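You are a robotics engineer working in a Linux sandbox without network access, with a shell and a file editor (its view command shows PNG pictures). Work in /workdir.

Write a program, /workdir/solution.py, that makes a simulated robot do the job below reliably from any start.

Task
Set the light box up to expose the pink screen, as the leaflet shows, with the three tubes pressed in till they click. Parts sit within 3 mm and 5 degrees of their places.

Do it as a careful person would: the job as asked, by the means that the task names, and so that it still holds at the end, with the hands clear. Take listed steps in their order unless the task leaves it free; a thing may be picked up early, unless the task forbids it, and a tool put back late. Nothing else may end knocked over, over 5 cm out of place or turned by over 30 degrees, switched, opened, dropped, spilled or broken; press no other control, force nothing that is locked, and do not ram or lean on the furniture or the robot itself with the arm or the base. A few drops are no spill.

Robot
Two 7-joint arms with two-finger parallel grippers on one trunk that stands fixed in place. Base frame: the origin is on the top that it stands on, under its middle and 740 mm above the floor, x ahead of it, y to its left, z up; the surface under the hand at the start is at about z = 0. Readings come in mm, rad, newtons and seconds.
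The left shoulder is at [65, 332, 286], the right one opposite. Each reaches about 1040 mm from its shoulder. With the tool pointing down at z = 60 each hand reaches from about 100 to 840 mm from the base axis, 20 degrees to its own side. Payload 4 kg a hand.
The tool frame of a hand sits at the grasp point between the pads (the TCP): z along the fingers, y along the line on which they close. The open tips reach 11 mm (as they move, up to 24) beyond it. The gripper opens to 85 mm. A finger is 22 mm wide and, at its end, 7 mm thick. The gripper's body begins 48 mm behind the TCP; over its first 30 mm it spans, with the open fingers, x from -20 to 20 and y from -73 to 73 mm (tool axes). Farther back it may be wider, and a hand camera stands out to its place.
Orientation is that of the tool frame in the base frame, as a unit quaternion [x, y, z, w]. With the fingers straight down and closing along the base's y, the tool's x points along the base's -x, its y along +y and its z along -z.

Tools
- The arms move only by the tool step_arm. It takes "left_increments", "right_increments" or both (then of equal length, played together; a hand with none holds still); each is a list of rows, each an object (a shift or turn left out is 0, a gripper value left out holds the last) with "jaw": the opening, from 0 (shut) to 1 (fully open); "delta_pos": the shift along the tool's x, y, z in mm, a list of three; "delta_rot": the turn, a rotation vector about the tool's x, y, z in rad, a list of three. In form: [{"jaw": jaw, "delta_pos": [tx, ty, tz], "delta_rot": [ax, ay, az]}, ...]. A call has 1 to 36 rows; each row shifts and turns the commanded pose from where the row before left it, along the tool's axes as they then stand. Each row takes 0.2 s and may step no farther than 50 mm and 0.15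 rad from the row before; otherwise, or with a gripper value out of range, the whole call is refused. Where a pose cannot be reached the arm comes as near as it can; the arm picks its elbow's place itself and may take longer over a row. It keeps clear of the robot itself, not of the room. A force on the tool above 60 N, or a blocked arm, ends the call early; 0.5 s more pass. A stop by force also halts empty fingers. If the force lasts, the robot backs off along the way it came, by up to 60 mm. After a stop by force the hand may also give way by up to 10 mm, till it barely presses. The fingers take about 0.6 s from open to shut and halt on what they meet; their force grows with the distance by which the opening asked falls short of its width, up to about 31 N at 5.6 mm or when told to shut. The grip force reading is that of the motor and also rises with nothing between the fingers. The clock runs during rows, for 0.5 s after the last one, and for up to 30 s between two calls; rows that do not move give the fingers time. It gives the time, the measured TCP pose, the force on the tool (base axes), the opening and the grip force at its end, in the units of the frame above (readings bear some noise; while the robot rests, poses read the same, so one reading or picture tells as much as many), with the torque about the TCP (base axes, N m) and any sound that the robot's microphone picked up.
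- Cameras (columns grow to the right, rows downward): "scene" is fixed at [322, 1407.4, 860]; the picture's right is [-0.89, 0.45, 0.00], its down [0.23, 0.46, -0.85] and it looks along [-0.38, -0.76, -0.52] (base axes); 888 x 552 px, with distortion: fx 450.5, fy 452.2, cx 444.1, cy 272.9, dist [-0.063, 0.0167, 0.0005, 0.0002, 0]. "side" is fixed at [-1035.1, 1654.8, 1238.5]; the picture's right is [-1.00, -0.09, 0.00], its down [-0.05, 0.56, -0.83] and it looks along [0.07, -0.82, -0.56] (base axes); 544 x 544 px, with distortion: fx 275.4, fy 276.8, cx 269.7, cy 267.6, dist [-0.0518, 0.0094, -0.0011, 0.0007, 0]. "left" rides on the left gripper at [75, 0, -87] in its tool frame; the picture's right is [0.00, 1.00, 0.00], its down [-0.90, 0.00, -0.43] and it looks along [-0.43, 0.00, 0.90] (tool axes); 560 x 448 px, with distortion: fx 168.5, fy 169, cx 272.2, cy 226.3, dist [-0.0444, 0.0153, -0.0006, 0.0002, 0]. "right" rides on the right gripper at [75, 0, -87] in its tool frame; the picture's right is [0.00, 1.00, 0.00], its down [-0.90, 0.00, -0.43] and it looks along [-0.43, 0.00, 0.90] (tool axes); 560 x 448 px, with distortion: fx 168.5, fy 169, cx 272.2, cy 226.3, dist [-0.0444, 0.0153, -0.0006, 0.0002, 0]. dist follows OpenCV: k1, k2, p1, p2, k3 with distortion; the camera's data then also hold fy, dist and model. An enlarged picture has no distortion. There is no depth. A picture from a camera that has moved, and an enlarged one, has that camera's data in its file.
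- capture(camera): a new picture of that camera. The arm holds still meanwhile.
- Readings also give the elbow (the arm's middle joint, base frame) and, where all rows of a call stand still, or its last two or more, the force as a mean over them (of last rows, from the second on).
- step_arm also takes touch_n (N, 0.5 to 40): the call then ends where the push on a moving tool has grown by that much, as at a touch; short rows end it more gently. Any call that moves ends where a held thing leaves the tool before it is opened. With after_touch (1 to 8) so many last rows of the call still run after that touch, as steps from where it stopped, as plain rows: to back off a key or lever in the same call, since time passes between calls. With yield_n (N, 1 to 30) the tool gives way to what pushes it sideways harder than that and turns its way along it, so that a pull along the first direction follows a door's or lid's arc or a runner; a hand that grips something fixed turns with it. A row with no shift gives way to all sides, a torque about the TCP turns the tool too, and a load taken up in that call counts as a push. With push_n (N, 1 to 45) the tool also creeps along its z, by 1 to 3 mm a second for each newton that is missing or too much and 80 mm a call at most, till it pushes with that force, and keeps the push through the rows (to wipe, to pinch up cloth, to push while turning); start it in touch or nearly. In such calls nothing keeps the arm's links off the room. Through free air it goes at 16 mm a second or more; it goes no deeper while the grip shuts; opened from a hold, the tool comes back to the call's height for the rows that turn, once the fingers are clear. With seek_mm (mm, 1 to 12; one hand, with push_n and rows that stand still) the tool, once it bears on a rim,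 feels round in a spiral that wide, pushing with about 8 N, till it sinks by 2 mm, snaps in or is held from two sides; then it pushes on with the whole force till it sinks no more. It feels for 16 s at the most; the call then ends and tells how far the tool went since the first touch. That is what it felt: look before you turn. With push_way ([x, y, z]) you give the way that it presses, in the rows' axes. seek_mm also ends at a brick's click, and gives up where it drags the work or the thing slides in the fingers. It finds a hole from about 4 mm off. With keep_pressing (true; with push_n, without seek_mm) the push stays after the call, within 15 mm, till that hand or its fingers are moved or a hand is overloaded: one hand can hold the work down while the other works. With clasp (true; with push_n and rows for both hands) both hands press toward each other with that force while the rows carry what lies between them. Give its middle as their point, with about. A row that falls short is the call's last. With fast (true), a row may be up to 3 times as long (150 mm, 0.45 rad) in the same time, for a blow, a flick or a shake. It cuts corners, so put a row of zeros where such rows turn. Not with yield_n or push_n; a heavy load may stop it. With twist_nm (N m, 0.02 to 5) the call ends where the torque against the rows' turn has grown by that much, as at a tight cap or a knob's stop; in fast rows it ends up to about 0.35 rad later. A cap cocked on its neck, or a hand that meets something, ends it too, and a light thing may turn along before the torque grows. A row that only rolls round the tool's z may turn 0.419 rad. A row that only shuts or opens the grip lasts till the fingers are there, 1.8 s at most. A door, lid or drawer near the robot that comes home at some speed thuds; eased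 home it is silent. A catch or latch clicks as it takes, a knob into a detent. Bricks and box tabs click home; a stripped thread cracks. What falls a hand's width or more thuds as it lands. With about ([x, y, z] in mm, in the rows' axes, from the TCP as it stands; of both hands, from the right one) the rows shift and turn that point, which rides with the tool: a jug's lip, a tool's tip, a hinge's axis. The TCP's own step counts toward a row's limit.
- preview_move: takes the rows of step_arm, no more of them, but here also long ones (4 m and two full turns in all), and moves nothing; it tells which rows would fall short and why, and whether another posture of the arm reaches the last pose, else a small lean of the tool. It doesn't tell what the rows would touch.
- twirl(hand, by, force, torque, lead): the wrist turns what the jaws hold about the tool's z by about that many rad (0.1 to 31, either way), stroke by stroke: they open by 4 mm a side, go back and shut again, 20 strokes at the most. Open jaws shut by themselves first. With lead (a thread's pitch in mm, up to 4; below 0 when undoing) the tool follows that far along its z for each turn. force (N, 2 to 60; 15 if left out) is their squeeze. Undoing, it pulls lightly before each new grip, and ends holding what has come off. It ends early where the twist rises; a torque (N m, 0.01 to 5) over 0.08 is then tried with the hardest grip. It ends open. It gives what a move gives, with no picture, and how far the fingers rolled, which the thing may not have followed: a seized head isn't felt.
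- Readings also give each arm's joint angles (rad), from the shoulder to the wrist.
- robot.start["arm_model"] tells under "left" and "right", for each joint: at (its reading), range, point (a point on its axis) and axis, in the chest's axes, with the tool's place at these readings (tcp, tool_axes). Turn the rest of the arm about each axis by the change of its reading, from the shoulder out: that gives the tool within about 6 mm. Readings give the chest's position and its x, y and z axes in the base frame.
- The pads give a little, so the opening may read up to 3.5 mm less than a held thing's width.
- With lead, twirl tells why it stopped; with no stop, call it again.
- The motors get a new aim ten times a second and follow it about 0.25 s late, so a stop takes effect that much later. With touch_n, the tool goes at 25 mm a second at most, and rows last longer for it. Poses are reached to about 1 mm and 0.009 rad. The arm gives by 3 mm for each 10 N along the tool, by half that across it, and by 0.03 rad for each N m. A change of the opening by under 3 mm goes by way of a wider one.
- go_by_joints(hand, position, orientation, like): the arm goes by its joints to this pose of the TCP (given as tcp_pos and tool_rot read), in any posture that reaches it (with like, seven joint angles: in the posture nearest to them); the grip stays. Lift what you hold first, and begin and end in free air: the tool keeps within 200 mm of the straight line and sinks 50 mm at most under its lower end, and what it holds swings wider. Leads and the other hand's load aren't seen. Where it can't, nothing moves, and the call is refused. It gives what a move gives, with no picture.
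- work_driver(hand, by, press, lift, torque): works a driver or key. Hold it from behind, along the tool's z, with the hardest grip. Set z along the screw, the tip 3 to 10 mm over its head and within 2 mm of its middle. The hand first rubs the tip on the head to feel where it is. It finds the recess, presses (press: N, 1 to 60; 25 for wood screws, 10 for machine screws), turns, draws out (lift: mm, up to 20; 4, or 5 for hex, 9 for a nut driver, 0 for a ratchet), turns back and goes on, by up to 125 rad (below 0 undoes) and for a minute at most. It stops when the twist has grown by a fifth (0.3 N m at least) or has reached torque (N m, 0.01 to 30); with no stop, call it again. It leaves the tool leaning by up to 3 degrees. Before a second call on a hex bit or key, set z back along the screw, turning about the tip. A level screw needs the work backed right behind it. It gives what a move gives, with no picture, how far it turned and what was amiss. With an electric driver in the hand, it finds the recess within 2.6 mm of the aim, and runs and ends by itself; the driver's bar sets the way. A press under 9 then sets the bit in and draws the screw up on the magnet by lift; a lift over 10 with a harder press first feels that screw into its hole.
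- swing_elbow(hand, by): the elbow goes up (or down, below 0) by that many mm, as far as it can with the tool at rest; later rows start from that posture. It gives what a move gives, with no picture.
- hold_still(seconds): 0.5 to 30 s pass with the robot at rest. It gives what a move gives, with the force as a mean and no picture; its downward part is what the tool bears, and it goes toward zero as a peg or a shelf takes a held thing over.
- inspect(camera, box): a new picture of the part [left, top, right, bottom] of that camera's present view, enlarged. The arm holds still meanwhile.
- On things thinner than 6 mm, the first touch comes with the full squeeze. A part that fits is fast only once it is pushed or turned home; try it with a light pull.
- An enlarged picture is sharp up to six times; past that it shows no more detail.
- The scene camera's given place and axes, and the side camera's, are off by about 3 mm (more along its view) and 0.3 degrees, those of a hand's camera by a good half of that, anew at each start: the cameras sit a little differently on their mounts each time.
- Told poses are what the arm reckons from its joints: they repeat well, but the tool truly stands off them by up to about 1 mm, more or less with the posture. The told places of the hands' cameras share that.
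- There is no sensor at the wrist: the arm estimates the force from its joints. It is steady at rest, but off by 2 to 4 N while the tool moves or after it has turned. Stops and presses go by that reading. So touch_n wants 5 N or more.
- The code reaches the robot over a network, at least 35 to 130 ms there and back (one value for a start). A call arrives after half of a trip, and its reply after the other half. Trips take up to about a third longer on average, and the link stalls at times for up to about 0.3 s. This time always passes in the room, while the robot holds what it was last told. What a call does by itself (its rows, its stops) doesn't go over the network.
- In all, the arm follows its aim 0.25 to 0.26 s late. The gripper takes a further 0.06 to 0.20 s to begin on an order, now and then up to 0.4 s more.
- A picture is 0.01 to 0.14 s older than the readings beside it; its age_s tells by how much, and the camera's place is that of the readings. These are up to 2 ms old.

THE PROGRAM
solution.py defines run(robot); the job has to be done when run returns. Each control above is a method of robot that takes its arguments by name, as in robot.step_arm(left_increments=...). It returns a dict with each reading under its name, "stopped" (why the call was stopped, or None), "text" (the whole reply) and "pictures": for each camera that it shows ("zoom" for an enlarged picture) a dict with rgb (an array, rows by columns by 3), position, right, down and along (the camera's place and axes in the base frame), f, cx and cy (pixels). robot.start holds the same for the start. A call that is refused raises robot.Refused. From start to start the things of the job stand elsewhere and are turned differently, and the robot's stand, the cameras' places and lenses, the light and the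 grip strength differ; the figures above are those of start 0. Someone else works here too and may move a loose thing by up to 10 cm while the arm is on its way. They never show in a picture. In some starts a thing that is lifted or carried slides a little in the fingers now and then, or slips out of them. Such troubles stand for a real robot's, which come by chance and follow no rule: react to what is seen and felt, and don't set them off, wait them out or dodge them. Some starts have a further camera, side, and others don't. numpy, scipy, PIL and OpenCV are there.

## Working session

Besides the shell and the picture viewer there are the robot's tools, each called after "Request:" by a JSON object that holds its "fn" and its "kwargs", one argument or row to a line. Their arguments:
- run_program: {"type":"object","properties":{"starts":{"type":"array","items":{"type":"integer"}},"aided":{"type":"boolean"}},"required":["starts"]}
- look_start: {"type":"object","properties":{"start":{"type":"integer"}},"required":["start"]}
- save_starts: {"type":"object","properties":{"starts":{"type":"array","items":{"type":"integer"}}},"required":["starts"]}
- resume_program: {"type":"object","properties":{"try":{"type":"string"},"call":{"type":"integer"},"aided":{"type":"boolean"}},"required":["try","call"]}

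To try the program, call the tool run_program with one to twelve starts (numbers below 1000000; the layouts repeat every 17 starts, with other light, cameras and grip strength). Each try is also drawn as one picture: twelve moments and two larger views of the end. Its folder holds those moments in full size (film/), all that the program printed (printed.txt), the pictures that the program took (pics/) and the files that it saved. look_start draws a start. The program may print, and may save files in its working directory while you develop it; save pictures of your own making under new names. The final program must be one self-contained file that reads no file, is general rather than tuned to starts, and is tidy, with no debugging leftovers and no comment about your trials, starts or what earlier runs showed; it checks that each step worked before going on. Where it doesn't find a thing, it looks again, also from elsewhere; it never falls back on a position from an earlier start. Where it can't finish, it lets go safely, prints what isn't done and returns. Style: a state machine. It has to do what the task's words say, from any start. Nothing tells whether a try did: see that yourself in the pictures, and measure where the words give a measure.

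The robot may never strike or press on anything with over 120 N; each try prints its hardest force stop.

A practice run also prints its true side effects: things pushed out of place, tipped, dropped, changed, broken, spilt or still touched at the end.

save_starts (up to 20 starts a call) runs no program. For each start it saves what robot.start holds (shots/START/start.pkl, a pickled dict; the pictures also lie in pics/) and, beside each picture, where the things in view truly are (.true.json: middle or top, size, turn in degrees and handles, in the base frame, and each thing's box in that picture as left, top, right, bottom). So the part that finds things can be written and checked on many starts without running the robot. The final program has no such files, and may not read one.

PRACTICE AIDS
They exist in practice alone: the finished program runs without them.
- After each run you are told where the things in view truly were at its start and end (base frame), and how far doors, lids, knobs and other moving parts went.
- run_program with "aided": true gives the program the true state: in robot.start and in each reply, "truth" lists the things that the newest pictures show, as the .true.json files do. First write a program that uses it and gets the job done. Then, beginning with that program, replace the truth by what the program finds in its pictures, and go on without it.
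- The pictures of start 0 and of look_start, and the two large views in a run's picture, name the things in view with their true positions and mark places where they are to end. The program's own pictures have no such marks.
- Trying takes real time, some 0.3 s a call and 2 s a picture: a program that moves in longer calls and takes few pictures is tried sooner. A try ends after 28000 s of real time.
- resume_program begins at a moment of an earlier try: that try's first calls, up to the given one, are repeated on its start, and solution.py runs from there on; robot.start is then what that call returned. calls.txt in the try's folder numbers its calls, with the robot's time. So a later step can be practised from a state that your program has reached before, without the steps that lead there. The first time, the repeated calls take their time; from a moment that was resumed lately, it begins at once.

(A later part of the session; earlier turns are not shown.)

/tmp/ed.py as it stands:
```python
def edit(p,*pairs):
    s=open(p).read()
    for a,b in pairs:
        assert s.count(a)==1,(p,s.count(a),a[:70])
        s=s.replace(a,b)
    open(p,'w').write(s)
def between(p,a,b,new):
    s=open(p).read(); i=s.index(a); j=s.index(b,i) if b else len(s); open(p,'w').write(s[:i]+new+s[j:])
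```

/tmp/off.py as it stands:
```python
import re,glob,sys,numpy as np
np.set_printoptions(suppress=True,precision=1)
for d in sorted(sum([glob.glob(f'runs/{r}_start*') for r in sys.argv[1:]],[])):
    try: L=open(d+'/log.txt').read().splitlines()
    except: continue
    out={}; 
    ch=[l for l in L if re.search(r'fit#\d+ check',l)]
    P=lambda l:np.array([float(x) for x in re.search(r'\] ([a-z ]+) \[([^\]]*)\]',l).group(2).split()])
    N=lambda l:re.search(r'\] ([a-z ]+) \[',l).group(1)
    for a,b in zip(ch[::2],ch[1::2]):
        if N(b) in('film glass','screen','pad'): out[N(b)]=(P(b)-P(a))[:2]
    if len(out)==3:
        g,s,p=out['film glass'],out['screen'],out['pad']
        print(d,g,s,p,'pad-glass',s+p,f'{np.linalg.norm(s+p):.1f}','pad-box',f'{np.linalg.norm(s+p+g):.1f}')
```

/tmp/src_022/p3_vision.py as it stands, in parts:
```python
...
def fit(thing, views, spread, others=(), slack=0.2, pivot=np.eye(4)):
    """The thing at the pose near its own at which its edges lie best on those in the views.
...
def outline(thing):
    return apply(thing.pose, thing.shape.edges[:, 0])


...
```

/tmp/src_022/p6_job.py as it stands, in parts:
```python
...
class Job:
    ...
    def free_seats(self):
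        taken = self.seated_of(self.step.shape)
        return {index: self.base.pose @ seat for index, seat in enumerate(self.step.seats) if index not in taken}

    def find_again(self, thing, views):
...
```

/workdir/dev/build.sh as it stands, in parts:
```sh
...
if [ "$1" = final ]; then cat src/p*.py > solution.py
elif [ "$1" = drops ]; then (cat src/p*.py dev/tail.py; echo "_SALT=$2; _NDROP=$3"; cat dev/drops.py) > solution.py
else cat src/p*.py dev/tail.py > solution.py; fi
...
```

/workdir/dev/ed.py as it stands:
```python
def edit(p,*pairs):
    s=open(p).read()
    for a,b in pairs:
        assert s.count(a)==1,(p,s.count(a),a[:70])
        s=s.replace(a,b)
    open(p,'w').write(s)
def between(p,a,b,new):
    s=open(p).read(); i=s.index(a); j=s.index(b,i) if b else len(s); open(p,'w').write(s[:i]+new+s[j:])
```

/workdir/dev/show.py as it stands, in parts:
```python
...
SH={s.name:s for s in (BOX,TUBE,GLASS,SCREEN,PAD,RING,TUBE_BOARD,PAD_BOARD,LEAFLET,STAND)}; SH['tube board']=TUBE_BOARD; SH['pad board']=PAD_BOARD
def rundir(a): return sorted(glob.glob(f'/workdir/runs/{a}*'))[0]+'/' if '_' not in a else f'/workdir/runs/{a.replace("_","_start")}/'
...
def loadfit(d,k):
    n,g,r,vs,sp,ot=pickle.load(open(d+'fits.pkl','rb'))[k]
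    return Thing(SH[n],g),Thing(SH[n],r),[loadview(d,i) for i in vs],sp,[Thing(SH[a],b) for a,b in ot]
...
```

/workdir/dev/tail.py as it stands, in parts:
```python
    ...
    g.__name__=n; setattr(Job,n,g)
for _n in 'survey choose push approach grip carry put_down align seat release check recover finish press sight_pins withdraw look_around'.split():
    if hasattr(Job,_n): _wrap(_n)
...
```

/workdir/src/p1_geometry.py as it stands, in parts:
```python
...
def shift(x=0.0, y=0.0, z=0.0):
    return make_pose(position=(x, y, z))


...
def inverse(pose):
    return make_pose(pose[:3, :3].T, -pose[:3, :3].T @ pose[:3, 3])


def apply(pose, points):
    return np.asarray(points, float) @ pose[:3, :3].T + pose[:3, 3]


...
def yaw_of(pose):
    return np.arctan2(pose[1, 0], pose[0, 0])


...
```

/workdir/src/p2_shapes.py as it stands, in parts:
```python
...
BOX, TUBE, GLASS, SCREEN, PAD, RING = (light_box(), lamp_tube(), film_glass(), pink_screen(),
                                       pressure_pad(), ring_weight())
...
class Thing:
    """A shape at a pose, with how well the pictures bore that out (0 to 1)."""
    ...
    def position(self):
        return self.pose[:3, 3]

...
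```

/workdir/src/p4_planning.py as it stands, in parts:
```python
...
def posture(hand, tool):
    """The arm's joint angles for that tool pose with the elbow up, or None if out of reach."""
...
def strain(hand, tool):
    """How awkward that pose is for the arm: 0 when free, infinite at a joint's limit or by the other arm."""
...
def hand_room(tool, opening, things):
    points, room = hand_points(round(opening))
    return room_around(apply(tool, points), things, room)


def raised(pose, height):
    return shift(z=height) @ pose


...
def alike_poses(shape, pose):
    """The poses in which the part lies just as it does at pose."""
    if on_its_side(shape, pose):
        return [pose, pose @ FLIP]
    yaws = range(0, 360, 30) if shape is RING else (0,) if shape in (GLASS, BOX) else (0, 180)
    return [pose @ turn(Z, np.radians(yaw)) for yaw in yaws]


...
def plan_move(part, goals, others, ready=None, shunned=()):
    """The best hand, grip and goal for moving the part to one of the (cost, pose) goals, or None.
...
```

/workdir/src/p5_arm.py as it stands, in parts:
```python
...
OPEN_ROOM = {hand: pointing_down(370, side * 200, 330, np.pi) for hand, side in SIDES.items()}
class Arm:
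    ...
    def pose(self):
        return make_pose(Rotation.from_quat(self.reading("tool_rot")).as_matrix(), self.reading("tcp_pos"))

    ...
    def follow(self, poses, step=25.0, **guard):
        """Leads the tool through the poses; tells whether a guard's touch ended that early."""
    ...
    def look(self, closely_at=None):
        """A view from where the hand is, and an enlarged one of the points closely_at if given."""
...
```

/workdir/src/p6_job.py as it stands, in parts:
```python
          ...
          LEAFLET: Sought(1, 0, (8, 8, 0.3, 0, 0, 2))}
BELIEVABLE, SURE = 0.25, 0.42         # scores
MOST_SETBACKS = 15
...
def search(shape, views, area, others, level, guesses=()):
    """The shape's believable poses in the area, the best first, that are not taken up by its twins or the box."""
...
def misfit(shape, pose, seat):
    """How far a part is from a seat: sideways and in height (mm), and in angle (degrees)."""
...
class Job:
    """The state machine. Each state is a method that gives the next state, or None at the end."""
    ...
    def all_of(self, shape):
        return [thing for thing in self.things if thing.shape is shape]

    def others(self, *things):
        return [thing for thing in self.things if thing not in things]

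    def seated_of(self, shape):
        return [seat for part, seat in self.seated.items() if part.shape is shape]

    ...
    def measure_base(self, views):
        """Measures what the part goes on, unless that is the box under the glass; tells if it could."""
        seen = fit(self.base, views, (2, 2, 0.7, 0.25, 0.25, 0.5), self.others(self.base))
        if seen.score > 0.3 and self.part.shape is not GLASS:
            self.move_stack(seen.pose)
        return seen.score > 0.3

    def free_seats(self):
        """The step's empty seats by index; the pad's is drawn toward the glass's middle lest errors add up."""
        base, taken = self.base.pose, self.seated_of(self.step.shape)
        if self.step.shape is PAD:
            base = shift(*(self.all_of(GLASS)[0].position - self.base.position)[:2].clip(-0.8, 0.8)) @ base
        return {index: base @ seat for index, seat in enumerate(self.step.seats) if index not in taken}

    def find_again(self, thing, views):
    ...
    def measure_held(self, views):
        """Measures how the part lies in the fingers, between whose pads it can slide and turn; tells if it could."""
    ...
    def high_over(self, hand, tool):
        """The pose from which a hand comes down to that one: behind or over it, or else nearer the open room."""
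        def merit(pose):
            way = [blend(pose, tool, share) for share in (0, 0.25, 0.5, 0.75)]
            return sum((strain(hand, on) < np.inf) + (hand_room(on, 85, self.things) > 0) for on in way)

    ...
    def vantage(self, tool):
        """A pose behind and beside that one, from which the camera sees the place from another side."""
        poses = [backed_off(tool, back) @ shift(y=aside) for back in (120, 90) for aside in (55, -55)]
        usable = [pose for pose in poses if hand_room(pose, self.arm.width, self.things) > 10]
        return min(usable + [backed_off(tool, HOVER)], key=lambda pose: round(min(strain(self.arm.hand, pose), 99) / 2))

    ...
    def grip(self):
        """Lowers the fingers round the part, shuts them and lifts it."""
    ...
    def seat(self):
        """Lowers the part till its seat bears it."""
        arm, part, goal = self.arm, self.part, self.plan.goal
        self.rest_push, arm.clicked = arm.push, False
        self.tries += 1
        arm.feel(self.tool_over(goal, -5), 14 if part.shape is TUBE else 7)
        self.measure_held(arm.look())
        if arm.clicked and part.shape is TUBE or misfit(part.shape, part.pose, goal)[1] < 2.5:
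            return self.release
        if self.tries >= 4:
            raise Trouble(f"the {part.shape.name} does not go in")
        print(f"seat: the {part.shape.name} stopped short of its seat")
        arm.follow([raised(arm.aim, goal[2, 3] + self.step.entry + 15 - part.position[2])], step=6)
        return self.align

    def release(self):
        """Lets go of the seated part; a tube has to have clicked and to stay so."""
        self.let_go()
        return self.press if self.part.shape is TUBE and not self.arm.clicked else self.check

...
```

```bash
cd /workdir; python /tmp/off.py 024; for s in 5 0; do echo START $s; awk '/== align film glass/{f=1} f' runs/024_start$s/log.txt | grep -E "fit#[0-9]+ (measure_base|check|align)|TOUCH|misfit|plan |== (survey|seat|release|check)|search#[0-9]+ (screen|film|pad) " | cut -c1-150; done
```

```text
START 5
   fit#123 measure_base v[96] light box [359.9 -32.8  -1.8] yaw -89.9 tilt 0.2 sc 0.55 d [-2.5 -0.3  0.5] [-0.2  0.1  0.2]
   fit#126 measure_base v[97, 98] light box [359.  -36.4  -2.6] yaw -89.9 tilt 0.7 sc 0.58 d [ 1.  -1.1 -0.3] [-0.8 -0.   0.1]
== seat film glass cpu 150
  753.4 r step 8 T7 [435.4, -139.7, 79.9] F[-1.6, 1.0, -3.5] w36.9 G40 q3=-0.1 q7=0.0 e638 TOUCH
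   misfit [0.3 0.7 0.7]
== release film glass cpu 150
== check film glass cpu 150
   fit#129 measure_base v[100, 101] light box [360.1 -33.9  -2.4] yaw -89.9 tilt 0.3 sc 0.73 d [-1.4 -0.  -0.2] [-0.3 -0.   0.1]
   fit#130 check v[100, 101] film glass [361.2 -35.1  50.7] yaw -89.9 tilt 0.1 sc 0.81 d [-0.5  1.   0.3] [ 0.6  0.3 -0.1]
   misfit [1.2 1.  0.2]
   plan screen [ 453.1 -331.9    7.2] yaw 89.7 tilt 0.8 sc 0.74 right cost 0.0 at [ 0.  61.5 12.8] lean 0 open 36  [361.2 -35.1  55.7]
   search#131 screen v102-102:  [ 453.2 -330.6    7.1] yaw 90.0 tilt 0.3 sc 0.79
   search#132 screen v103-104:  [ 452.7 -330.5    7.8] yaw 89.9 tilt 0.1 sc 0.83
   search#133 screen v102-104:  [ 452.7 -330.6    7.8] yaw 89.8 tilt 0.1 sc 0.82
== survey screen cpu 153
   search#136 film glass v106-113:  [361.8 -35.6  51.5] yaw -89.8 tilt 0.3 sc 0.34
   search#138 screen v106-113: 
   search#139 screen v106-113:  [ 444.1 -217.4   45.7] yaw 136.1 tilt 18.7 sc 0.75
   search#140 pad v106-113:  [ 231.2 -298.4    7.6] yaw 29.6 tilt 0.5 sc 0.59
   search#143 pad board v106-113:  [369.4 304.8  -0.3] yaw -87.8 tilt 0.0 sc 0.40 |  [ 378.9 -332.5   -0.2] yaw -90.1 tilt 0.0 sc 0.36
   plan screen [ 444.1 -217.4   45.7] yaw 136.1 tilt 18.7 sc 0.75 right cost 0.4 at [ 0.  61.5 12.8] lean 0 open 36  [361.8 -35.6  56.5]
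   search#144 screen v114-114:  [ 443.5 -215.8   45.5] yaw 136.3 tilt 18.9 sc 0.82
   search#145 screen v115-116:  [ 443.3 -216.2   46.2] yaw 136.1 tilt 18.6 sc 0.82
   search#146 screen v114-116:  [ 443.3 -216.2   46.1] yaw 136.1 tilt 18.6 sc 0.82
   fit#151 measure_base v[118] film glass [361.  -34.6  51.8] yaw -89.8 tilt 0.3 sc 0.89 d [-1.  -0.8  0.4] [-0.  0.  0.]
   fit#154 measure_base v[119, 120] film glass [361.  -34.9  51.7] yaw -89.9 tilt 0.3 sc 0.82 d [ 0.3  0.  -0.2] [ 0.1  0.  -0.1]
== seat screen cpu 179
  912.2 r step 8 T7 [423.3, -33.5, 93.7] F[-1.7, -0.7, 2.1] w20.0 G40 q3=-0.5 q7=0.5 e614 TOUCH
   misfit [1.  0.2 0.5]
== release screen cpu 179
== check screen cpu 179
   fit#157 measure_base v[122, 123] film glass [361.4 -34.5  51.2] yaw -90.0 tilt 0.3 sc 0.77 d [-0.4  0.4 -0.4] [ 0.1  0.  -0.1]
   fit#158 check v[122, 123] screen [362.  -34.6  56. ] yaw -89.9 tilt 0.2 sc 0.80 d [-0.  -0.  -0.8] [ 0.  -0.2  0.1]
   misfit [1.  0.6 0.4]
   plan pad [ 231.2 -298.4    7.6] yaw 29.6 tilt 0.5 sc 0.59 left cost 1.4 at [38.   0.  36.3] lean 0 open 31.4  [361.4 -34.5  57. ]
   search#159 pad v124-124:  [ 231.3 -296.     9.1] yaw 29.4 tilt 0.8 sc 0.76
   search#160 pad v125-126:  [ 231.2 -296.3    8.7] yaw 29.5 tilt 0.1 sc 0.49
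   search#161 pad v124-126:  [ 231.2 -296.2    9.1] yaw 29.5 tilt 0.3 sc 0.76
== survey pad cpu 183
   search#164 screen v128-135:  [362.6 -36.   56. ] yaw 90.3 tilt 0.1 sc 0.45
   search#166 pad v128-135: 
   search#167 pad v128-135:  [ 323.5 -115.7   80.3] yaw 73.0 tilt 0.9 sc 0.66 |  [ -19.2 -167.2   66.8] yaw 79.0 tilt 136.2 sc 0.35
   search#170 pad board v128-135:  [ 378.4 -333.    -0.3] yaw -90.0 tilt 0.0 sc 0.50 |  [369.8 294.6  -0.1] yaw -87.7 tilt 0.0 sc 0.41
   plan pad [ 323.5 -115.7   80.3] yaw 73.0 tilt 0.9 sc 0.66 right cost 0.0 at [-38.    0.   36.3] lean 0 open 31.4  [362.1 -35.9  57. ]
   search#171 pad v136-136:  [ 323.2 -114.7   80.1] yaw 73.1 tilt 0.5 sc 0.55
   search#172 pad v137-138:  [ 323.3 -113.8   80.7] yaw 72.9 tilt 0.2 sc 0.45
   search#173 pad v136-138:  [ 323.4 -113.9   80.8] yaw 72.9 tilt 0.2 sc 0.59
   fit#178 measure_base v[140] screen [361.9 -34.3  56. ] yaw -89.6 tilt 0.1 sc 0.92 d [-1.7 -0.8 -0.1] [ 0.  -0.   0.1]
   fit#181 measure_base v[141, 142] screen [361.9 -34.1  55.9] yaw -89.6 tilt 0.1 sc 0.91 d [-0.2  0.  -0.1] [0.1 0.1 0. ]
== seat pad cpu 206
  1067.9 r step 12 T7 [362.1, -71.1, 117.9] F[2.2, 0.0, 1.1] w16.1 G39 q3=-0.1 q7=0.8 e662 TOUCH
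   misfit [0.9 1.1 0.1]
== release pad cpu 206
== check pad cpu 206
   fit#184 measure_base v[144, 145] screen [362.  -34.5  55.7] yaw -89.7 tilt 0.1 sc 0.92 d [ 0.4  0.2 -0.2] [ 0.1  0.  -0.1]
   fit#185 check v[144, 145] pad [362.1 -33.5  57.7] yaw 90.3 tilt 0.2 sc 0.80 d [-0.3 -0.3 -0.3] [ 0.  -0.  -0.2]
   misfit [0.9 0.8 0.2]
   plan ring [219.5 -93.4  -0.5] yaw 0.0 tilt 0.6 sc 0.60 left cost 0.7 at [0.  0.  4.2] lean 0 open 58  [361.8   4.4  85.8]
== survey ring cpu 208
   search#191 pad v150-157:  [363.  -34.1  57.6] yaw 90.5 tilt 1.1 sc 0.60
   search#196 pad board v150-157:  [ 377.2 -332.3   -0.2] yaw -90.1 tilt 0.0 sc 0.53 |  [369.4 294.7   0. ] yaw -87.7 tilt 0.0 sc 0.43
   plan ring [ 263.6 -422.6    8.6] yaw -0.0 tilt 0.8 sc 0.68 right cost 1.0 at [-2.3  1.3  7.1] lean 15 open 58  [363.2   3.8  85.8]
== survey ring cpu 242
   search#202 pad v162-169:  [363.9 -34.1  56.8] yaw 90.3 tilt 0.2 sc 0.58
   search#207 pad board v162-169:  [ 378.9 -331.9   -0.3] yaw -90.1 tilt 0.0 sc 0.50 |  [369.7 293.8  -0.2] yaw -87.7 tilt 0.0 sc 0.39
   plan ring [336.9 -14.2 100.6] yaw 107.5 tilt 98.3 sc 0.31 right cost 12.4 at [11.4  0.  10.9] lean 75 open 58 staging [170.   24.3  12. ]
   plan ring [334.2 -37.  101.3] yaw -163.3 tilt 90.2 sc 0.31 right cost 22.6 at [ 8.3  0.  14. ] lean 90 open 44 staging [214.   24.3  21. ]
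  1385.8 r step 12 T6 [199.6, 23.4, 35.2] F[-1.3, -0.4, -3.4] w28.1 G39 q3=-0.6 q7=-0.3 e606 TOUCH
   plan ring [ 516.5 -105.8   -0.6] yaw -0.0 tilt 0.1 sc 0.70 right cost 0.0 at [-0.   0.   4.2] lean 0 open 58  [363.9   4.   84.8]
   fit#223 measure_base v[180] pad [363.8 -32.8  57. ] yaw 90.2 tilt 0.3 sc 0.75 d [1.2 0.1 0.2] [ 0.  -0.  -0.1]
   fit#226 measure_base v[181, 182] pad [364.2 -32.4  57.4] yaw 90.3 tilt 0.3 sc 0.87 d [ 0.4 -0.3  0.4] [0.  0.  0.1]
== seat ring cpu 310
  1427.7 r step 17 T7 [364.0, 5.2, 114.6] F[0.5, -1.2, -2.6] w40.8 G40 q3=-0.4 q7=-0.1 e631 TOUCH
   misfit [0.5 0.4 0.2]
== release ring cpu 310
== check ring cpu 310
   fit#229 measure_base v[184, 185] pad [364.4 -32.4  58.2] yaw 90.2 tilt 0.0 sc 0.78 d [ 0.1 -0.3  0.9] [-0.3  0.  -0.1]
   fit#230 check v[184, 185] ring [364.1   4.9  85.5] yaw 90.2 tilt 0.4 sc 0.76 d [-0.4 -0.3 -0.3] [-0.3  0.6  0. ]
   misfit [0.7 0.2 0.6]
   plan ring [213.7  23.4  20.4] yaw 23.8 tilt 90.1 sc 0.31 right cost 10.2 at [11.4  0.  10.9] lean 75 open 58 staging [170.  26.  12.]
  1472.8 r step 12 T6 [171.2, 27.2, 32.4] F[2.8, 0.2, -2.7] w38.7 G39 q3=-0.6 q7=-0.6 e471 TOUCH
   plan ring [170.5  26.5  11.2] yaw -134.9 tilt 34.5 sc 0.31 left cost 1.3 at [ 2.6 -0.7  7.1] lean 15 open 58  [364.5 -70.4  86.3]
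   plan ring [171.8  28.3   0.5] yaw -150.0 tilt 0.4 sc 0.31 left cost 0.5 at [0.  0.  4.2] lean 0 open 58  [364.5 -70.4  86.3]
   fit#248 measure_base v[198] pad [363.9 -32.8  58.5] yaw 90.1 tilt 0.1 sc 0.71 d [-0.4  0.6  0.2] [ 0.1 -0.  -0. ]
   fit#251 measure_base v[199, 200] pad [363.7 -32.3  58.2] yaw 90.2 tilt 0.1 sc 0.78 d [ 0.5  0.2 -0.3] [-0. -0.  0.]
== seat ring cpu 322
  1545.7 l step 17 T7 [363.7, -70.3, 114.8] F[0.1, 1.1, -3.6] w41.6 G40 q3=-0.6 q7=0.3 e598 TOUCH
   misfit [0.6 0.2 0.2]
== release ring cpu 322
== check ring cpu 322
   fit#254 measure_base v[202, 203] pad [363.7 -33.2  58.6] yaw 90.2 tilt 0.0 sc 0.79 d [-0.9  0.   0.4] [-0.   0.1  0. ]
   fit#255 check v[202, 203] ring [363.8 -70.5  86.2] yaw 90.3 tilt 0.4 sc 0.79 d [ 0.5  0.  -0.1] [-0.2 -0.4 -0. ]
   misfit [0.1 0.  0.4]
START 0
   fit#114 measure_base v[88] light box [359.9  66.4  -1.1] yaw -89.8 tilt 0.2 sc 0.52 d [-0.5 -0.6  0.3] [-0.1  0.   0.2]
   fit#117 measure_base v[89, 90] light box [359.6  66.2  -1.3] yaw -89.8 tilt 0.3 sc 0.58 d [-0.3 -0.9  0.1] [0.1 0.  0.2]
== seat film glass cpu 127
  641.1 r step 8 T7 [434.7, -39.3, 80.1] F[-0.6, 0.3, -4.1] w36.8 G30 q3=-0.0 q7=-0.1 e620 TOUCH
   misfit [1.3 0.3 0.7]
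== release film glass cpu 127
== check film glass cpu 127
   fit#120 measure_base v[92, 93] light box [360.1  67.7  -1.5] yaw -89.9 tilt 0.1 sc 0.76 d [-1.7 -0.5 -0. ] [-0.2 -0.   0.1]
   fit#121 check v[92, 93] film glass [360.7  66.2  51.2] yaw -89.9 tilt 0.2 sc 0.85 d [-1.1  1.5  1. ] [ 0.4  0.4 -0.2]
   misfit [0.5 0.7 0.2]
   plan screen [ 436.2 -227.6    7.1] yaw 93.5 tilt 0.6 sc 0.77 right cost 0.0 at [  0.  -61.5  12.8] lean 0 open 36  [360.7  66.2  56.2]
   search#122 screen v94-94:  [ 434.7 -227.4    7.7] yaw 93.5 tilt 0.2 sc 0.85
   search#123 screen v95-96:  [ 434.3 -227.6    8.3] yaw 93.5 tilt 0.3 sc 0.90
   search#124 screen v94-96:  [ 434.5 -227.6    8.4] yaw 93.5 tilt 0.2 sc 0.87
== survey screen cpu 130
   search#127 film glass v98-105: 
   search#129 screen v98-105: 
   search#130 screen v98-105:  [ 354.5 -120.9   55.2] yaw -71.6 tilt 10.1 sc 0.69
   search#131 pad v98-105:  [ 287.1 -205.     7.3] yaw 104.2 tilt 0.5 sc 0.52
   search#134 pad board v98-105:  [ 360.2 -232.7   -0.2] yaw -86.7 tilt 0.0 sc 0.46 |  [334.  371.3  -0.2] yaw -85.9 tilt 0.0 sc 0.42
   plan screen [ 354.5 -120.9   55.2] yaw -71.6 tilt 10.1 sc 0.69 right cost 0.4 at [ 0.  61.5 12.8] lean 0 open 36  [360.7  66.2  56.2]
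   search#135 screen v106-106:  [ 353.2 -120.    55.4] yaw -71.7 tilt 10.2 sc 0.73
   search#136 screen v107-108:  [ 353.2 -120.2   55.6] yaw -71.8 tilt 10.4 sc 0.81
   search#137 screen v106-108:  [ 353.1 -120.1   55.4] yaw 108.2 tilt 10.2 sc 0.78
   fit#142 measure_base v[110] film glass [360.3  66.4  51.9] yaw -90.0 tilt 0.2 sc 0.80 d [-0.2 -0.5  0.7] [-0.1 -0.1 -0.1]
   fit#145 measure_base v[111, 112] film glass [360.   66.7  51.5] yaw -90.0 tilt 0.1 sc 0.84 d [-0.3 -0.2 -0.4] [ 0.1 -0.1  0.1]
== seat screen cpu 158
  798.0 r step 8 T7 [422.3, 67.2, 92.7] F[-0.4, -0.3, 0.3] w19.9 G31 q3=0.2 q7=0.8 e593 TOUCH
   misfit [0.6 0.1 0.1]
== release screen cpu 158
== check screen cpu 158
   fit#148 measure_base v[114, 115] film glass [360.5  67.   51.4] yaw -89.9 tilt 0.2 sc 0.66 d [-0.2  0.5 -0.1] [-0.1 -0.3  0. ]
   fit#149 check v[114, 115] screen [360.5  67.3  56. ] yaw -90.2 tilt 0.2 sc 0.84 d [-0.3 -0.1 -0.4] [ 0.1 -0.1 -0.4]
   misfit [0.8 0.5 0.3]
   plan pad [ 287.1 -205.     7.3] yaw 104.2 tilt 0.5 sc 0.52 left cost 1.0 at [38.   0.  36.3] lean 0 open 31.4  [360.5  67.   57. ]
   search#150 pad v116-116:  [ 285.4 -204.7    8.8] yaw 104.0 tilt 1.2 sc 0.79
   search#151 pad v117-118:  [ 286.1 -204.4    8.4] yaw 104.3 tilt 0.3 sc 0.51
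   search#152 pad v116-118:  [ 285.8 -204.6    8.5] yaw 104.2 tilt 0.6 sc 0.81
== survey pad cpu 162
   search#155 screen v120-127:  [361.   66.6  56.3] yaw 90.1 tilt 0.6 sc 0.40
   search#157 pad v120-127: 
   search#158 pad v120-127:  [340.5   4.1  81.4] yaw 94.2 tilt 0.3 sc 0.61 |  [  -1.7 -132.5   75.4] yaw 136.5 tilt 140.9 sc 0.34
   search#161 pad board v120-127:  [ 360.9 -232.4   -0.3] yaw -86.4 tilt 0.0 sc 0.56 |  [334.9 370.3  -0.4] yaw -86.0 tilt 0.0 sc 0.36
   plan pad [340.5   4.1  81.4] yaw 94.2 tilt 0.3 sc 0.61 right cost 0.0 at [-38.    0.   36.3] lean 0 open 31.4  [361.1  66.1  57.3]
   search#162 pad v128-128:  [339.6   5.1  80.4] yaw 94.3 tilt 0.6 sc 0.57
   search#163 pad v129-130:  [339.6   4.9  80.9] yaw 94.5 tilt 0.0 sc 0.46
   search#164 pad v128-130:  [339.5   5.2  80.9] yaw 94.4 tilt 0.3 sc 0.61
   fit#169 measure_base v[132] screen [360.7  67.5  55.9] yaw -90.0 tilt 0.4 sc 0.89 d [-0.9 -0.4 -0.4] [ 0.   0.2 -0.1]
   fit#172 measure_base v[133, 134] screen [361.1  67.2  56. ] yaw -90.0 tilt 0.2 sc 0.89 d [0.3 0.4 0. ] [ 0.1  0.2 -0. ]
== seat pad cpu 187
  955.7 r step 11 T7 [362.1, 30.2, 118.3] F[0.5, -0.1, 0.5] w16.1 G31 q3=-0.0 q7=0.7 e636 TOUCH
   misfit [1.1 0.5 0.3]
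== release pad cpu 187
== check pad cpu 187
   fit#175 measure_base v[136, 137] screen [360.9  67.2  56. ] yaw -90.0 tilt 0.0 sc 0.89 d [-0.  -0.2  0. ] [0.  0.1 0. ]
   fit#176 check v[136, 137] pad [362.   67.7  57.6] yaw 89.9 tilt 0.1 sc 0.76 d [ 0.1 -0.2  0.1] [-0.1 -0.1  0. ]
   misfit [1.4 0.6 0.2]
   plan ring [214.1 -54.3  -0.6] yaw 0.0 tilt 0.4 sc 0.72 right cost 0.5 at [0.  0.  4.2] lean 0 open 58  [362.1 105.7  85.6]
== survey ring cpu 189
   search#182 pad v142-149:  [361.8  68.   58.6] yaw 89.9 tilt 1.4 sc 0.74
   search#187 pad board v142-149:  [ 360.2 -232.8   -0.3] yaw -86.5 tilt 0.0 sc 0.60 |  [334.2 371.2  -0.4] yaw -85.9 tilt 0.0 sc 0.43
   plan ring [206.9  10.7  -0.6] yaw 4.2 tilt 0.2 sc 0.75 left cost 0.2 at [0.  0.  4.2] lean 0 open 58  [361.9 105.3  87.5]
== survey ring cpu 216
   search#193 pad v154-161:  [361.5  67.3  57.4] yaw 90.0 tilt 0.8 sc 0.72
   search#198 pad board v154-161:  [ 359.3 -232.4   -0.1] yaw -86.6 tilt 0.0 sc 0.61 |  [333.8 371.5  -0.2] yaw -85.9 tilt 0.0 sc 0.43
   plan ring [244.1  70.8   0.3] yaw -162.4 tilt 2.8 sc 0.73 right cost 0.2 at [-0.   0.   4.2] lean 0 open 58  [361.9 105.1  85.6]
   fit#206 measure_base v[166] pad [361.6  68.8  57.4] yaw 89.9 tilt 0.7 sc 0.62 d [ 1.5 -0.  -0. ] [-0.   0.  -0.1]
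   fit#209 measure_base v[167, 168] pad [362.   68.7  57.8] yaw 89.8 tilt 0.5 sc 0.66 d [-0.1 -0.4  0.4] [-0.2  0.3 -0.1]
== seat ring cpu 244
  1231.8 r step 17 T7 [361.8, 106.9, 114.7] F[-0.1, 0.7, -2.9] w40.9 G31 q3=0.5 q7=0.7 e589 TOUCH
   misfit [1.  0.3 0.3]
== release ring cpu 244
== check ring cpu 244
   fit#212 measure_base v[170, 171] pad [362.3  69.1  58.1] yaw 90.0 tilt 0.1 sc 0.73 d [ 0.4 -0.3  0.4] [-0.4 -0.   0.1]
   fit#213 check v[170, 171] ring [362.1 106.3  85.8] yaw 89.8 tilt 0.2 sc 0.77 d [-0.6 -0.7 -0.3] [-0.5  0.6 -0. ]
   misfit [0.4 0.  0.6]
   plan ring [  60.9 -139.    -0.5] yaw -0.0 tilt 0.4 sc 0.70 left cost 1.3 at [0.  0.  4.2] lean 0 open 58  [362.3  31.1  86.1]
   fit#221 measure_base v[176] pad [362.3  67.8  58.1] yaw 89.9 tilt 0.2 sc 0.74 d [-1.3  0.1 -0.1] [ 0.  -0.1 -0. ]
   fit#224 measure_base v[177, 178] pad [362.   68.5  57.7] yaw 90.0 tilt 0.2 sc 0.79 d [ 0.7  0.3 -0.4] [-0. -0.  0.]
== seat ring cpu 246
  1285.1 l step 17 T7 [362.3, 29.6, 115.0] F[0.5, -0.1, -2.3] w38.8 G30 q3=0.4 q7=1.1 e648 TOUCH
   misfit [0.9 1.  0. ]
== release ring cpu 246
== check ring cpu 246
   fit#227 measure_base v[180, 181] pad [361.9  68.6  57.6] yaw 90.0 tilt 0.2 sc 0.81 d [ 0.1  0.1 -0.1] [ 0. -0. -0.]
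   fit#228 check v[180, 181] ring [362.1  30.1  86.1] yaw 89.9 tilt 0.5 sc 0.77 d [ 0.5  0.3 -0.5] [ 0.1 -0.3  0. ]
   misfit [0.3 0.5 0.3]
```

```bash
cd /workdir && grep -nE "TROUBLE|plan |TRUE|BELIEF|== push" runs/024_start4/log.txt | cut -c1-200 | head -50; grep -n -B8 "refused" runs/024_start5/log.txt | cut -c1-200
```

```text
21:   TRUE [([245.0, 370.0, 23.0], -90.0, 3), ([171.0, 371.0, 8.0], -76.0, 0), ([234.0, 110.0, 8.0], 104.0, 0)]
22:   BELIEF [([170.0, 371.0, 7.0], 105, 0, 0.6), ([233.0, 110.0, 8.0], 104, 0, 0.6), ([244.0, 370.0, 21.0], 89, 0, 0.59)]
24:   plan tube [243.7 370.4  20.9] yaw 89.3 tilt 0.1 sc 0.59 right cost 2.8 at [ 0.6 -0.  -3. ] lean 12 open 31  [361.5  65.7  29.9]
46:!! TROUBLE FORCED DROP tube out=-31
72:   TRUE [([317.0, 220.0, 45.0], -84.0, 37), ([171.0, 371.0, 8.0], -76.0, 0), ([234.0, 110.0, 8.0], 104.0, 0)]
73:   BELIEF [([234.0, 111.0, 8.0], 104, 0, 0.72), ([170.0, 371.0, 8.0], 104, 0, 0.71), ([317.0, 221.0, 49.0], 96, 27, 0.66)]
75:   plan tube [317.1 221.   48.5] yaw 96.2 tilt -26.7 sc 0.66 left cost 1.5 at [ 0.   1.1 -5.1] lean 12 open 31  [361.7  65.6  29.9]
96:!! TROUBLE FORCED DROP tube out=4
122:   TRUE [([344.0, 211.0, 8.0], -14.0, 101), ([171.0, 371.0, 8.0], -76.0, 0), ([234.0, 110.0, 8.0], 104.0, 0)]
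123:   BELIEF [([343.0, 211.0, 8.0], 165, 0, 0.7), ([171.0, 371.0, 8.0], 105, 0, 0.57), ([233.0, 110.0, 7.0], 104, 0, 0.53)]
125:   plan tube [232.7 110.5   7.4] yaw 104.2 tilt -0.1 sc 0.53 right cost 4.8 at [-0.  -0.6 -2.7] lean 12 open 22.0  [361.7  65.6  29.8]
175:   plan tube [171.4 371.1   7.7] yaw 104.7 tilt -0.3 sc 0.57 left cost 9.9 at [15.1 -0.   4. ] lean 38 open 31  [405.6  65.3  29.6]
186:   plan tube [181.3 425.9   8.1] yaw 104.5 tilt -0.7 sc 0.57 left cost 4.3 at [11.7  0.  -0.8] lean 24 open 31  [405.6  65.3  29.6]
230:   plan tube [343.5 211.3   7.9] yaw 165.5 tilt 0.4 sc 0.70 left cost 4.3 at [11.7  0.  -0.8] lean 24 open 31 staging [404.9  65.   29.4]
231:== push tube cpu 112
232:!! TROUBLE no way to get at the tube
256:   TRUE [([344.0, 211.0, 8.0], -14.0, 101), ([405.0, 65.0, 30.0], 90.0, 71), ([361.0, 65.0, 30.0], 90.0, 7)]
257:   BELIEF [([344.0, 212.0, 8.0], 166, 0, 0.64)]
259:   plan tube [344.3 211.9   7.9] yaw 165.6 tilt 0.4 sc 0.64 left cost 4.3 at [11.7  0.  -0.8] lean 24 open 31 staging [404.9  65.   29.4]
260:== push tube cpu 144
261:!! TROUBLE no way to get at the tube
284:   TRUE [([344.0, 211.0, 8.0], -14.0, 101), ([405.0, 65.0, 30.0], 90.0, 71), ([361.0, 65.0, 30.0], 90.0, 7)]
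285:   BELIEF [([344.0, 212.0, 9.0], 166, 1, 0.65)]
287:   plan tube [344.  212.1   8.9] yaw 165.7 tilt 1.3 sc 0.65 right cost 11.2 at [ 0.7 -0.4  1.7] lean 27 open 22.0  [318.3  65.3  29.6]
292:!! TROUBLE go_by_joints was refused: it found no way there; nothing moved
316:   TRUE [([344.0, 211.0, 8.0], -14.0, 101), ([405.0, 65.0, 30.0], 90.0, 71), ([361.0, 65.0, 30.0], 90.0, 7)]
317:   BELIEF [([344.0, 212.0, 8.0], 165, 0, 0.68)]
319:   plan tube [344.  211.9   8.1] yaw 165.5 tilt 0.1 sc 0.68 right cost 11.2 at [ 0.7 -0.4  1.7] lean 27 open 22.0 staging [318.3  65.3  29.6]
320:== push tube cpu 196
321:!! TROUBLE no way to get at the tube
344:   TRUE [([344.0, 211.0, 8.0], -14.0, 101), ([405.0, 65.0, 30.0], 90.0, 71), ([361.0, 65.0, 30.0], 90.0, 7)]
345:   BELIEF [([345.0, 212.0, 8.0], 165, 0, 0.69)]
347:   plan tube [344.6 212.    8.3] yaw 165.3 tilt 0.3 sc 0.69 right cost 11.2 at [ 0.7 -0.4  1.7] lean 27 open 22.0 staging [318.3  65.3  29.6]
348:== push tube cpu 232
349:!! TROUBLE no way to get at the tube
372:   TRUE [([344.0, 211.0, 8.0], -14.0, 101), ([405.0, 65.0, 30.0], 90.0, 71), ([361.0, 65.0, 30.0], 90.0, 7)]
373:   BELIEF [([344.0, 212.0, 9.0], 166, 1, 0.67)]
375:   plan tube [344.2 211.9   8.9] yaw 165.7 tilt 1.3 sc 0.67 right cost 11.7 at [ 0.7 -0.4  1.7] lean 27 open 22.0  [318.   65.5  29.7]
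380:!! TROUBLE go_by_joints was refused: it found no way there; nothing moved
404:   TRUE [([344.0, 211.0, 8.0], -14.0, 101), ([405.0, 65.0, 30.0], 90.0, 71), ([361.0, 65.0, 30.0], 90.0, 7)]
405:   BELIEF [([344.0, 212.0, 8.0], 166, 0, 0.67)]
407:   plan tube [343.8 211.8   7.7] yaw 165.5 tilt 0.1 sc 0.67 right cost 11.7 at [ 0.7 -0.4  1.7] lean 27 open 22.0 staging [318.   65.5  29.7]
408:== push tube cpu 285
409:!! TROUBLE no way to get at the tube
432:   TRUE [([344.0, 211.0, 8.0], -14.0, 101), ([405.0, 65.0, 30.0], 90.0, 71), ([361.0, 65.0, 30.0], 90.0, 7)]
433:   BELIEF [([344.0, 212.0, 9.0], 165, 0, 0.61)]
435:   plan tube [344.3 211.9   8.6] yaw 165.4 tilt 0.2 sc 0.61 right cost 11.7 at [ 0.7 -0.4  1.7] lean 27 open 22.0 staging [318.   65.5  29.7]
436:== push tube cpu 320
437:!! TROUBLE no way to get at the tube
460:   TRUE [([344.0, 211.0, 8.0], -14.0, 101), ([405.0, 65.0, 30.0], 90.0, 71), ([361.0, 65.0, 30.0], 90.0, 7)]
175-   misfit [1.2 1.  0.4]
176-== choose tube cpu 85
177-   plan tube [276.5 296.2  22.5] yaw 92.6 tilt -0.4 sc 0.63 right cost 1.5 at [-0.   0.  -5.2] lean 0 open 31  [405.2 -34.7  29.5]
178-== approach tube cpu 86
179-  370.6 l step 6 [360.3, -21.3, 249.9] F[2.3, 0.2, -0.1] w85.3 G0 q3=-0.1 q7=0.7 e676 
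180-  377.0 l go_b 0 [80.3, 545.0, 339.4] F[0.2, 2.2, -1.5] w85.3 G0 q3=0.1 q7=1.5 e696 
181-  378.4 r step 2J [80.0, -545.1, 339.7] F[0.2, 0.1, 1.7] w30.7 G0 q3=0.1 q7=1.5 e695 
182-  384.6 r go_b 0 [369.9, -200.0, 330.2] F[0.3, 0.7, 2.2] w30.7 G0 q3=-0.1 q7=-0.4 e706 
183:!! TROUBLE go_by_joints was refused: it found no way there; nothing moved
```

```bash
cd /workdir && cat > /tmp/drift.py <<'EOF'
import re,glob,sys,numpy as np
np.set_printoptions(suppress=True,precision=2)
D={}
for d in sorted(sum([glob.glob(f'runs/{r}_start*') for r in sys.argv[1:]],[])):
    try: L=open(d+'/log.txt').read().splitlines()
    except: continue
    P=lambda l:np.array([float(x) for x in re.search(r'\[([^\]]*)\] F',l).group(1).split(',')])
    for i,l in enumerate(L):
        if l.startswith('== seat') and 'TOUCH' in L[i+1] and ' step ' in L[i-1]:
            h=L[i+1].split()[1]; D.setdefault((l.split()[2],h),[]).append((P(L[i+1])-P(L[i-1]))[:2])
for k in sorted(D): a=np.array(D[k]); print(k,len(a),a.mean(0),a.std(0))
EOF
python /tmp/drift.py 019 020 022 024
cat > /tmp/ref.py <<'EOF'
import sys; sys.path.insert(0,'/workdir/dev')
from show import *
np.set_printoptions(suppress=True,precision=2)
import types
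d=rundir('024_5'); W,_=pickle.load(open(sorted(glob.glob(d+'world03.pkl'))[0],'rb'))
T=[Thing(SH[n],p) for n,p,s,_ in W]
tube=[t for t in T if t.shape is TUBE and abs(t.position[1]-296)<10][0]; box=[t for t in T if t.shape is BOX][0]
pl=plan_move(tube,[(0,p) for p in alike_poses(TUBE,box.pose@shift(0,44,30))],[t for t in T if t is not tube],'right')
j=Job.__new__(Job); j.things=T; j.arm=types.SimpleNamespace(hand=pl.hand,width=31)
tool=tube.pose@pl.grip.pose; v=j.vantage(tool); h=j.high_over(pl.hand,v)
for p in (tool,v,h): print(pl.hand,p[:3,3],np.degrees(yaw_of(p)).round(),posture(pl.hand,p),strain(pl.hand,p))
print(posture('right',OPEN_ROOM['right']))
EOF
python /tmp/ref.py; sed -n 184,222p runs/024_start5/log.txt | grep -E "plan|go_b" | cut -c1-160 | tail -3
```

```text
('film', 'l') 16 [ 0.31 -0.01] [0.51 0.43]
('film', 'r') 2 [-0.05  0.35] [0.55 0.45]
('pad', 'l') 11 [ 0.12 -0.18] [0.49 0.5 ]
('pad', 'r') 6 [0.35 0.3 ] [0.3  0.47]
('ring', 'l') 20 [-0.08  0.03] [0.37 0.72]
('ring', 'r') 11 [-0.07  0.09] [0.62 0.63]
('screen', 'l') 3 [ 0.73 -0.13] [0.41 0.17]
('screen', 'r') 14 [0.24 0.43] [0.7  0.44]
('tube', 'l') 12 [ 0.13 -0.51] [0.48 0.53]
('tube', 'r') 11 [-0.27  0.07] [0.39 0.53]
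right [276.48 296.38  41.24] 93.0 [1.24 1.11 0.   0.87 0.   1.18 0.38] 0.007521420006389673
right [331.39 299.68 161.23] 93.0 [1.17 1.1  0.   0.5  0.   1.55 0.45] 0.9041210440602175
right [331.36 300.29 250.  ] 93.0 None inf
[ 0.4   0.07  0.    1.71 -0.    1.36 -0.4 ]
  438.8 l go_b 0 [259.4, 129.7, 289.9] F[0.8, 0.8, -0.2] w85.3 G0 q3=-0.1 q7=-0.8 e706 
   plan tube [276.3 296.7  22.2] yaw 92.0 tilt -0.8 sc 0.61 left cost 2.0 at [ 0.   1.1 -5.1] lean 12 open 31  [405.6 -36.   29.5]
  463.8 l go_b 0 [268.9, 299.2, 250.2] F[0.5, -0.7, -1.6] w30.7 G0 q3=0.2 q7=1.5 e707 
```

```bash
cd /workdir && cat > /tmp/gl.py <<'EOF'
import sys; sys.path.insert(0,'/workdir/dev')
from show import *
import re
np.set_printoptions(suppress=True,precision=1)
for d in sorted(glob.glob('runs/022*')+glob.glob('runs/024*')):
    d+='/'; L=open(d+'log.txt').read().splitlines(); out=''
    for i,l in enumerate(L):
        if re.match('== seat (screen|pad|ring)',l):
            m=re.search(r'fit#(\d+) held',L[i+2])
            if not m: continue
            g,r,vs,sp,ot=loadfit(d,int(m.group(1)))
            glass=[t for t in ot if t.shape is GLASS][0]
            f=fit(glass,vs,(2,2,0.7,0.25,0.25,0.5),[t for t in ot if t is not glass]+[r])
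            loc=apply(inverse(f.pose),r.position); loc[0]-=np.sign(loc[0])*38*(r.shape is RING)
            out+=f' {r.shape.name} dG{f.position-glass.position} sc{f.score:.2f} err{f.pose[:2,:2]@loc[:2]}|'
    print(d[5:],out)
EOF
python /tmp/gl.py
```

```text
022_start10/  screen dG[ 0.2 -0.   0.1] sc0.73 err[-0.4  0.9]| pad dG[-0.7  0.4  0.1] sc0.83 err[0.2 0.9]| ring dG[-0.3  0.4 -0.3] sc0.83 err[-0.7  0.8]| ring dG[-0.5 -1.3 -0.3] sc0.87 err[-0.1  1.8]|
022_start12/  screen dG[-0.5  0.4  0.1] sc0.76 err[-0.2  0.4]| pad dG[0.6 0.3 0.2] sc0.86 err[-0.4  0.2]| ring dG[-0.4 -0.3  0.2] sc0.88 err[0.3 1.1]| ring dG[ 0.1 -1.  -0.2] sc0.89 err[-0.2  0.8]|
022_start14/  screen dG[-0.  -0.1  0.2] sc0.83 err[0.6 0.8]| pad dG[ 0.5 -0.1 -0.4] sc0.81 err[0.1 0.6]| ring dG[ 1.  -0.6  0.3] sc0.75 err[-0.1  0.9]| ring dG[ 0.1 -0.2  0.5] sc0.81 err[0.7 1.1]|
022_start15/  screen dG[ 0.1 -0.2 -0. ] sc0.80 err[-0.1 -0.3]| pad dG[-0.1  0.2  0.4] sc0.69 err[-0.7 -0. ]| ring dG[-0.4 -0.8 -0.7] sc0.88 err[-0.5 -0.1]| ring dG[-0.4 -1.5 -0.6] sc0.77 err[-0.9  1.1]|
022_start16/  screen dG[-0.3  0.1 -0. ] sc0.74 err[-0.1 -0.4]| pad dG[0.2 0.6 0.3] sc0.83 err[ 0.  -1.3]| ring dG[-0.8 -1.2  0. ] sc0.74 err[1.8 0.8]| ring dG[-0.9 -0.9  1.1] sc0.72 err[ 0.8 -0.2]|
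022_start9/  screen dG[ 0.7  0.3 -0.9] sc0.66 err[-0.5 -1.2]| pad dG[ 0.2 -0.4 -0.2] sc0.91 err[-0.4 -0.5]| ring dG[0.5 0.5 0.8] sc0.76 err[-1.7 -0.5]| ring dG[0.2 0.2 0.4] sc0.89 err[-1.4 -0.6]|
024_start0/  screen dG[0.5 0.1 0.1] sc0.71 err[0.  0.2]| pad dG[-0.6 -0.6 -0. ] sc0.84 err[1.3 1.4]| ring dG[-0.1 -1.5  0.1] sc0.87 err[0.3 2.5]| ring dG[ 0.4 -2.  -0.1] sc0.84 err[1. 2.]|
024_start3/  screen dG[ 0.  -0.1 -0.1] sc0.74 err[0.8 0.2]| pad dG[ 0.3 -0.9  0.2] sc0.80 err[0.7 0. ]| ring dG[ 0.5 -1.5  0.1] sc0.84 err[-0.2 -0.7]| ring dG[ 0.5  0.5 -0. ] sc0.83 err[-0.1 -1.4]|
024_start4/ 
024_start5/  screen dG[ 0.3  0.5 -0.2] sc0.66 err[ 0.6 -0.3]| pad dG[-0.2 -0.   0.5] sc0.83 err[0.7 0.7]| ring dG[-2.3 -1.4  0.7] sc0.90 err[2.3 1.9]| ring dG[-1.7 -1.4  0. ] sc0.85 err[2.3 1.6]|
```

```bash
cd /workdir && cat > /tmp/e.py <<'EOF'
import sys; sys.path.insert(0,'dev')
from ed import *
edit('src/p6_job.py',
('''            return sum((strain(hand, on) < np.inf) + (hand_room(on, 85, self.things) > 0) for on in way)''',
 '''            return np.sum([(strain(hand, on) < np.inf, hand_room(on, 85, self.things) > 0) for on in way])'''),
('''        """The step's empty seats by index; the pad's is drawn toward the glass's middle lest errors add up."""
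        base, taken = self.base.pose, self.seated_of(self.step.shape)
        if self.step.shape is PAD:
            base = shift(*(self.all_of(GLASS)[0].position - self.base.position)[:2].clip(-0.8, 0.8)) @ base
        return {index: base @ seat for index, seat in enumerate(self.step.seats) if index not in taken}
''','''        taken = self.seated_of(self.step.shape)
        return {index: self.base.pose @ seat for index, seat in enumerate(self.step.seats) if index not in taken}
'''),
('''misfit(part.shape, part.pose, goal)[1] < 2.5:
            return self.release
''','''misfit(part.shape, part.pose, goal)[1] < 2.5:
            return self.release if self.step.base is BOX else self.centre
'''),
('''    def release(self):
''','''    def centre(self):
        """Slides the seated part to its place as reckoned from the glass, lest the play in the stack add up."""
        arm, part, glass = self.arm, self.part, self.all_of(GLASS)[0]
        for _ in range(3):
            views = arm.look(outline(glass))
            self.measure_held(views)
            seen = fit(glass, views, BASE_SPREAD, self.others(glass))
            ways = [(apply(seen.pose, seat[:3, 3]) - part.position)[:2] for seat in self.step.seats]
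            way = min(ways, key=np.linalg.norm)
            if seen.score < 0.5 or np.linalg.norm(way) < (1.2 if part.shape is RING else 0.7):
                break
            goal = shift(*way.clip(-1.5, 1.5)) @ arm.aim
            arm.follow([raised(arm.aim, 3), raised(goal, 3), goal])
        return self.release

    def release(self):
'''),
('seen = fit(self.base, views, (2, 2, 0.7, 0.25, 0.25, 0.5), self.others(self.base))','seen = fit(self.base, views, BASE_SPREAD, self.others(self.base))'),
('BELIEVABLE, SURE =','BASE_SPREAD = (2, 2, 0.7, 0.25, 0.25, 0.5)\nBELIEVABLE, SURE ='))
edit('dev/tail.py',("press sight_pins","press centre sight_pins"))
EOF
python /tmp/e.py && python /tmp/ref.py
```

```text
right [276.48 296.38  41.24] 93.0 [1.24 1.11 0.   0.87 0.   1.18 0.38] 0.007521420006389673
right [331.39 299.68 161.23] 93.0 [1.17 1.1  0.   0.5  0.   1.55 0.45] 0.9041210440602175
right [334.44 260.41 250.  ] 93.0 [1.14 0.94 0.   0.54 0.   1.66 0.48] 0.7179402434424771
[ 0.4   0.07  0.    1.71 -0.    1.36 -0.4 ]
```

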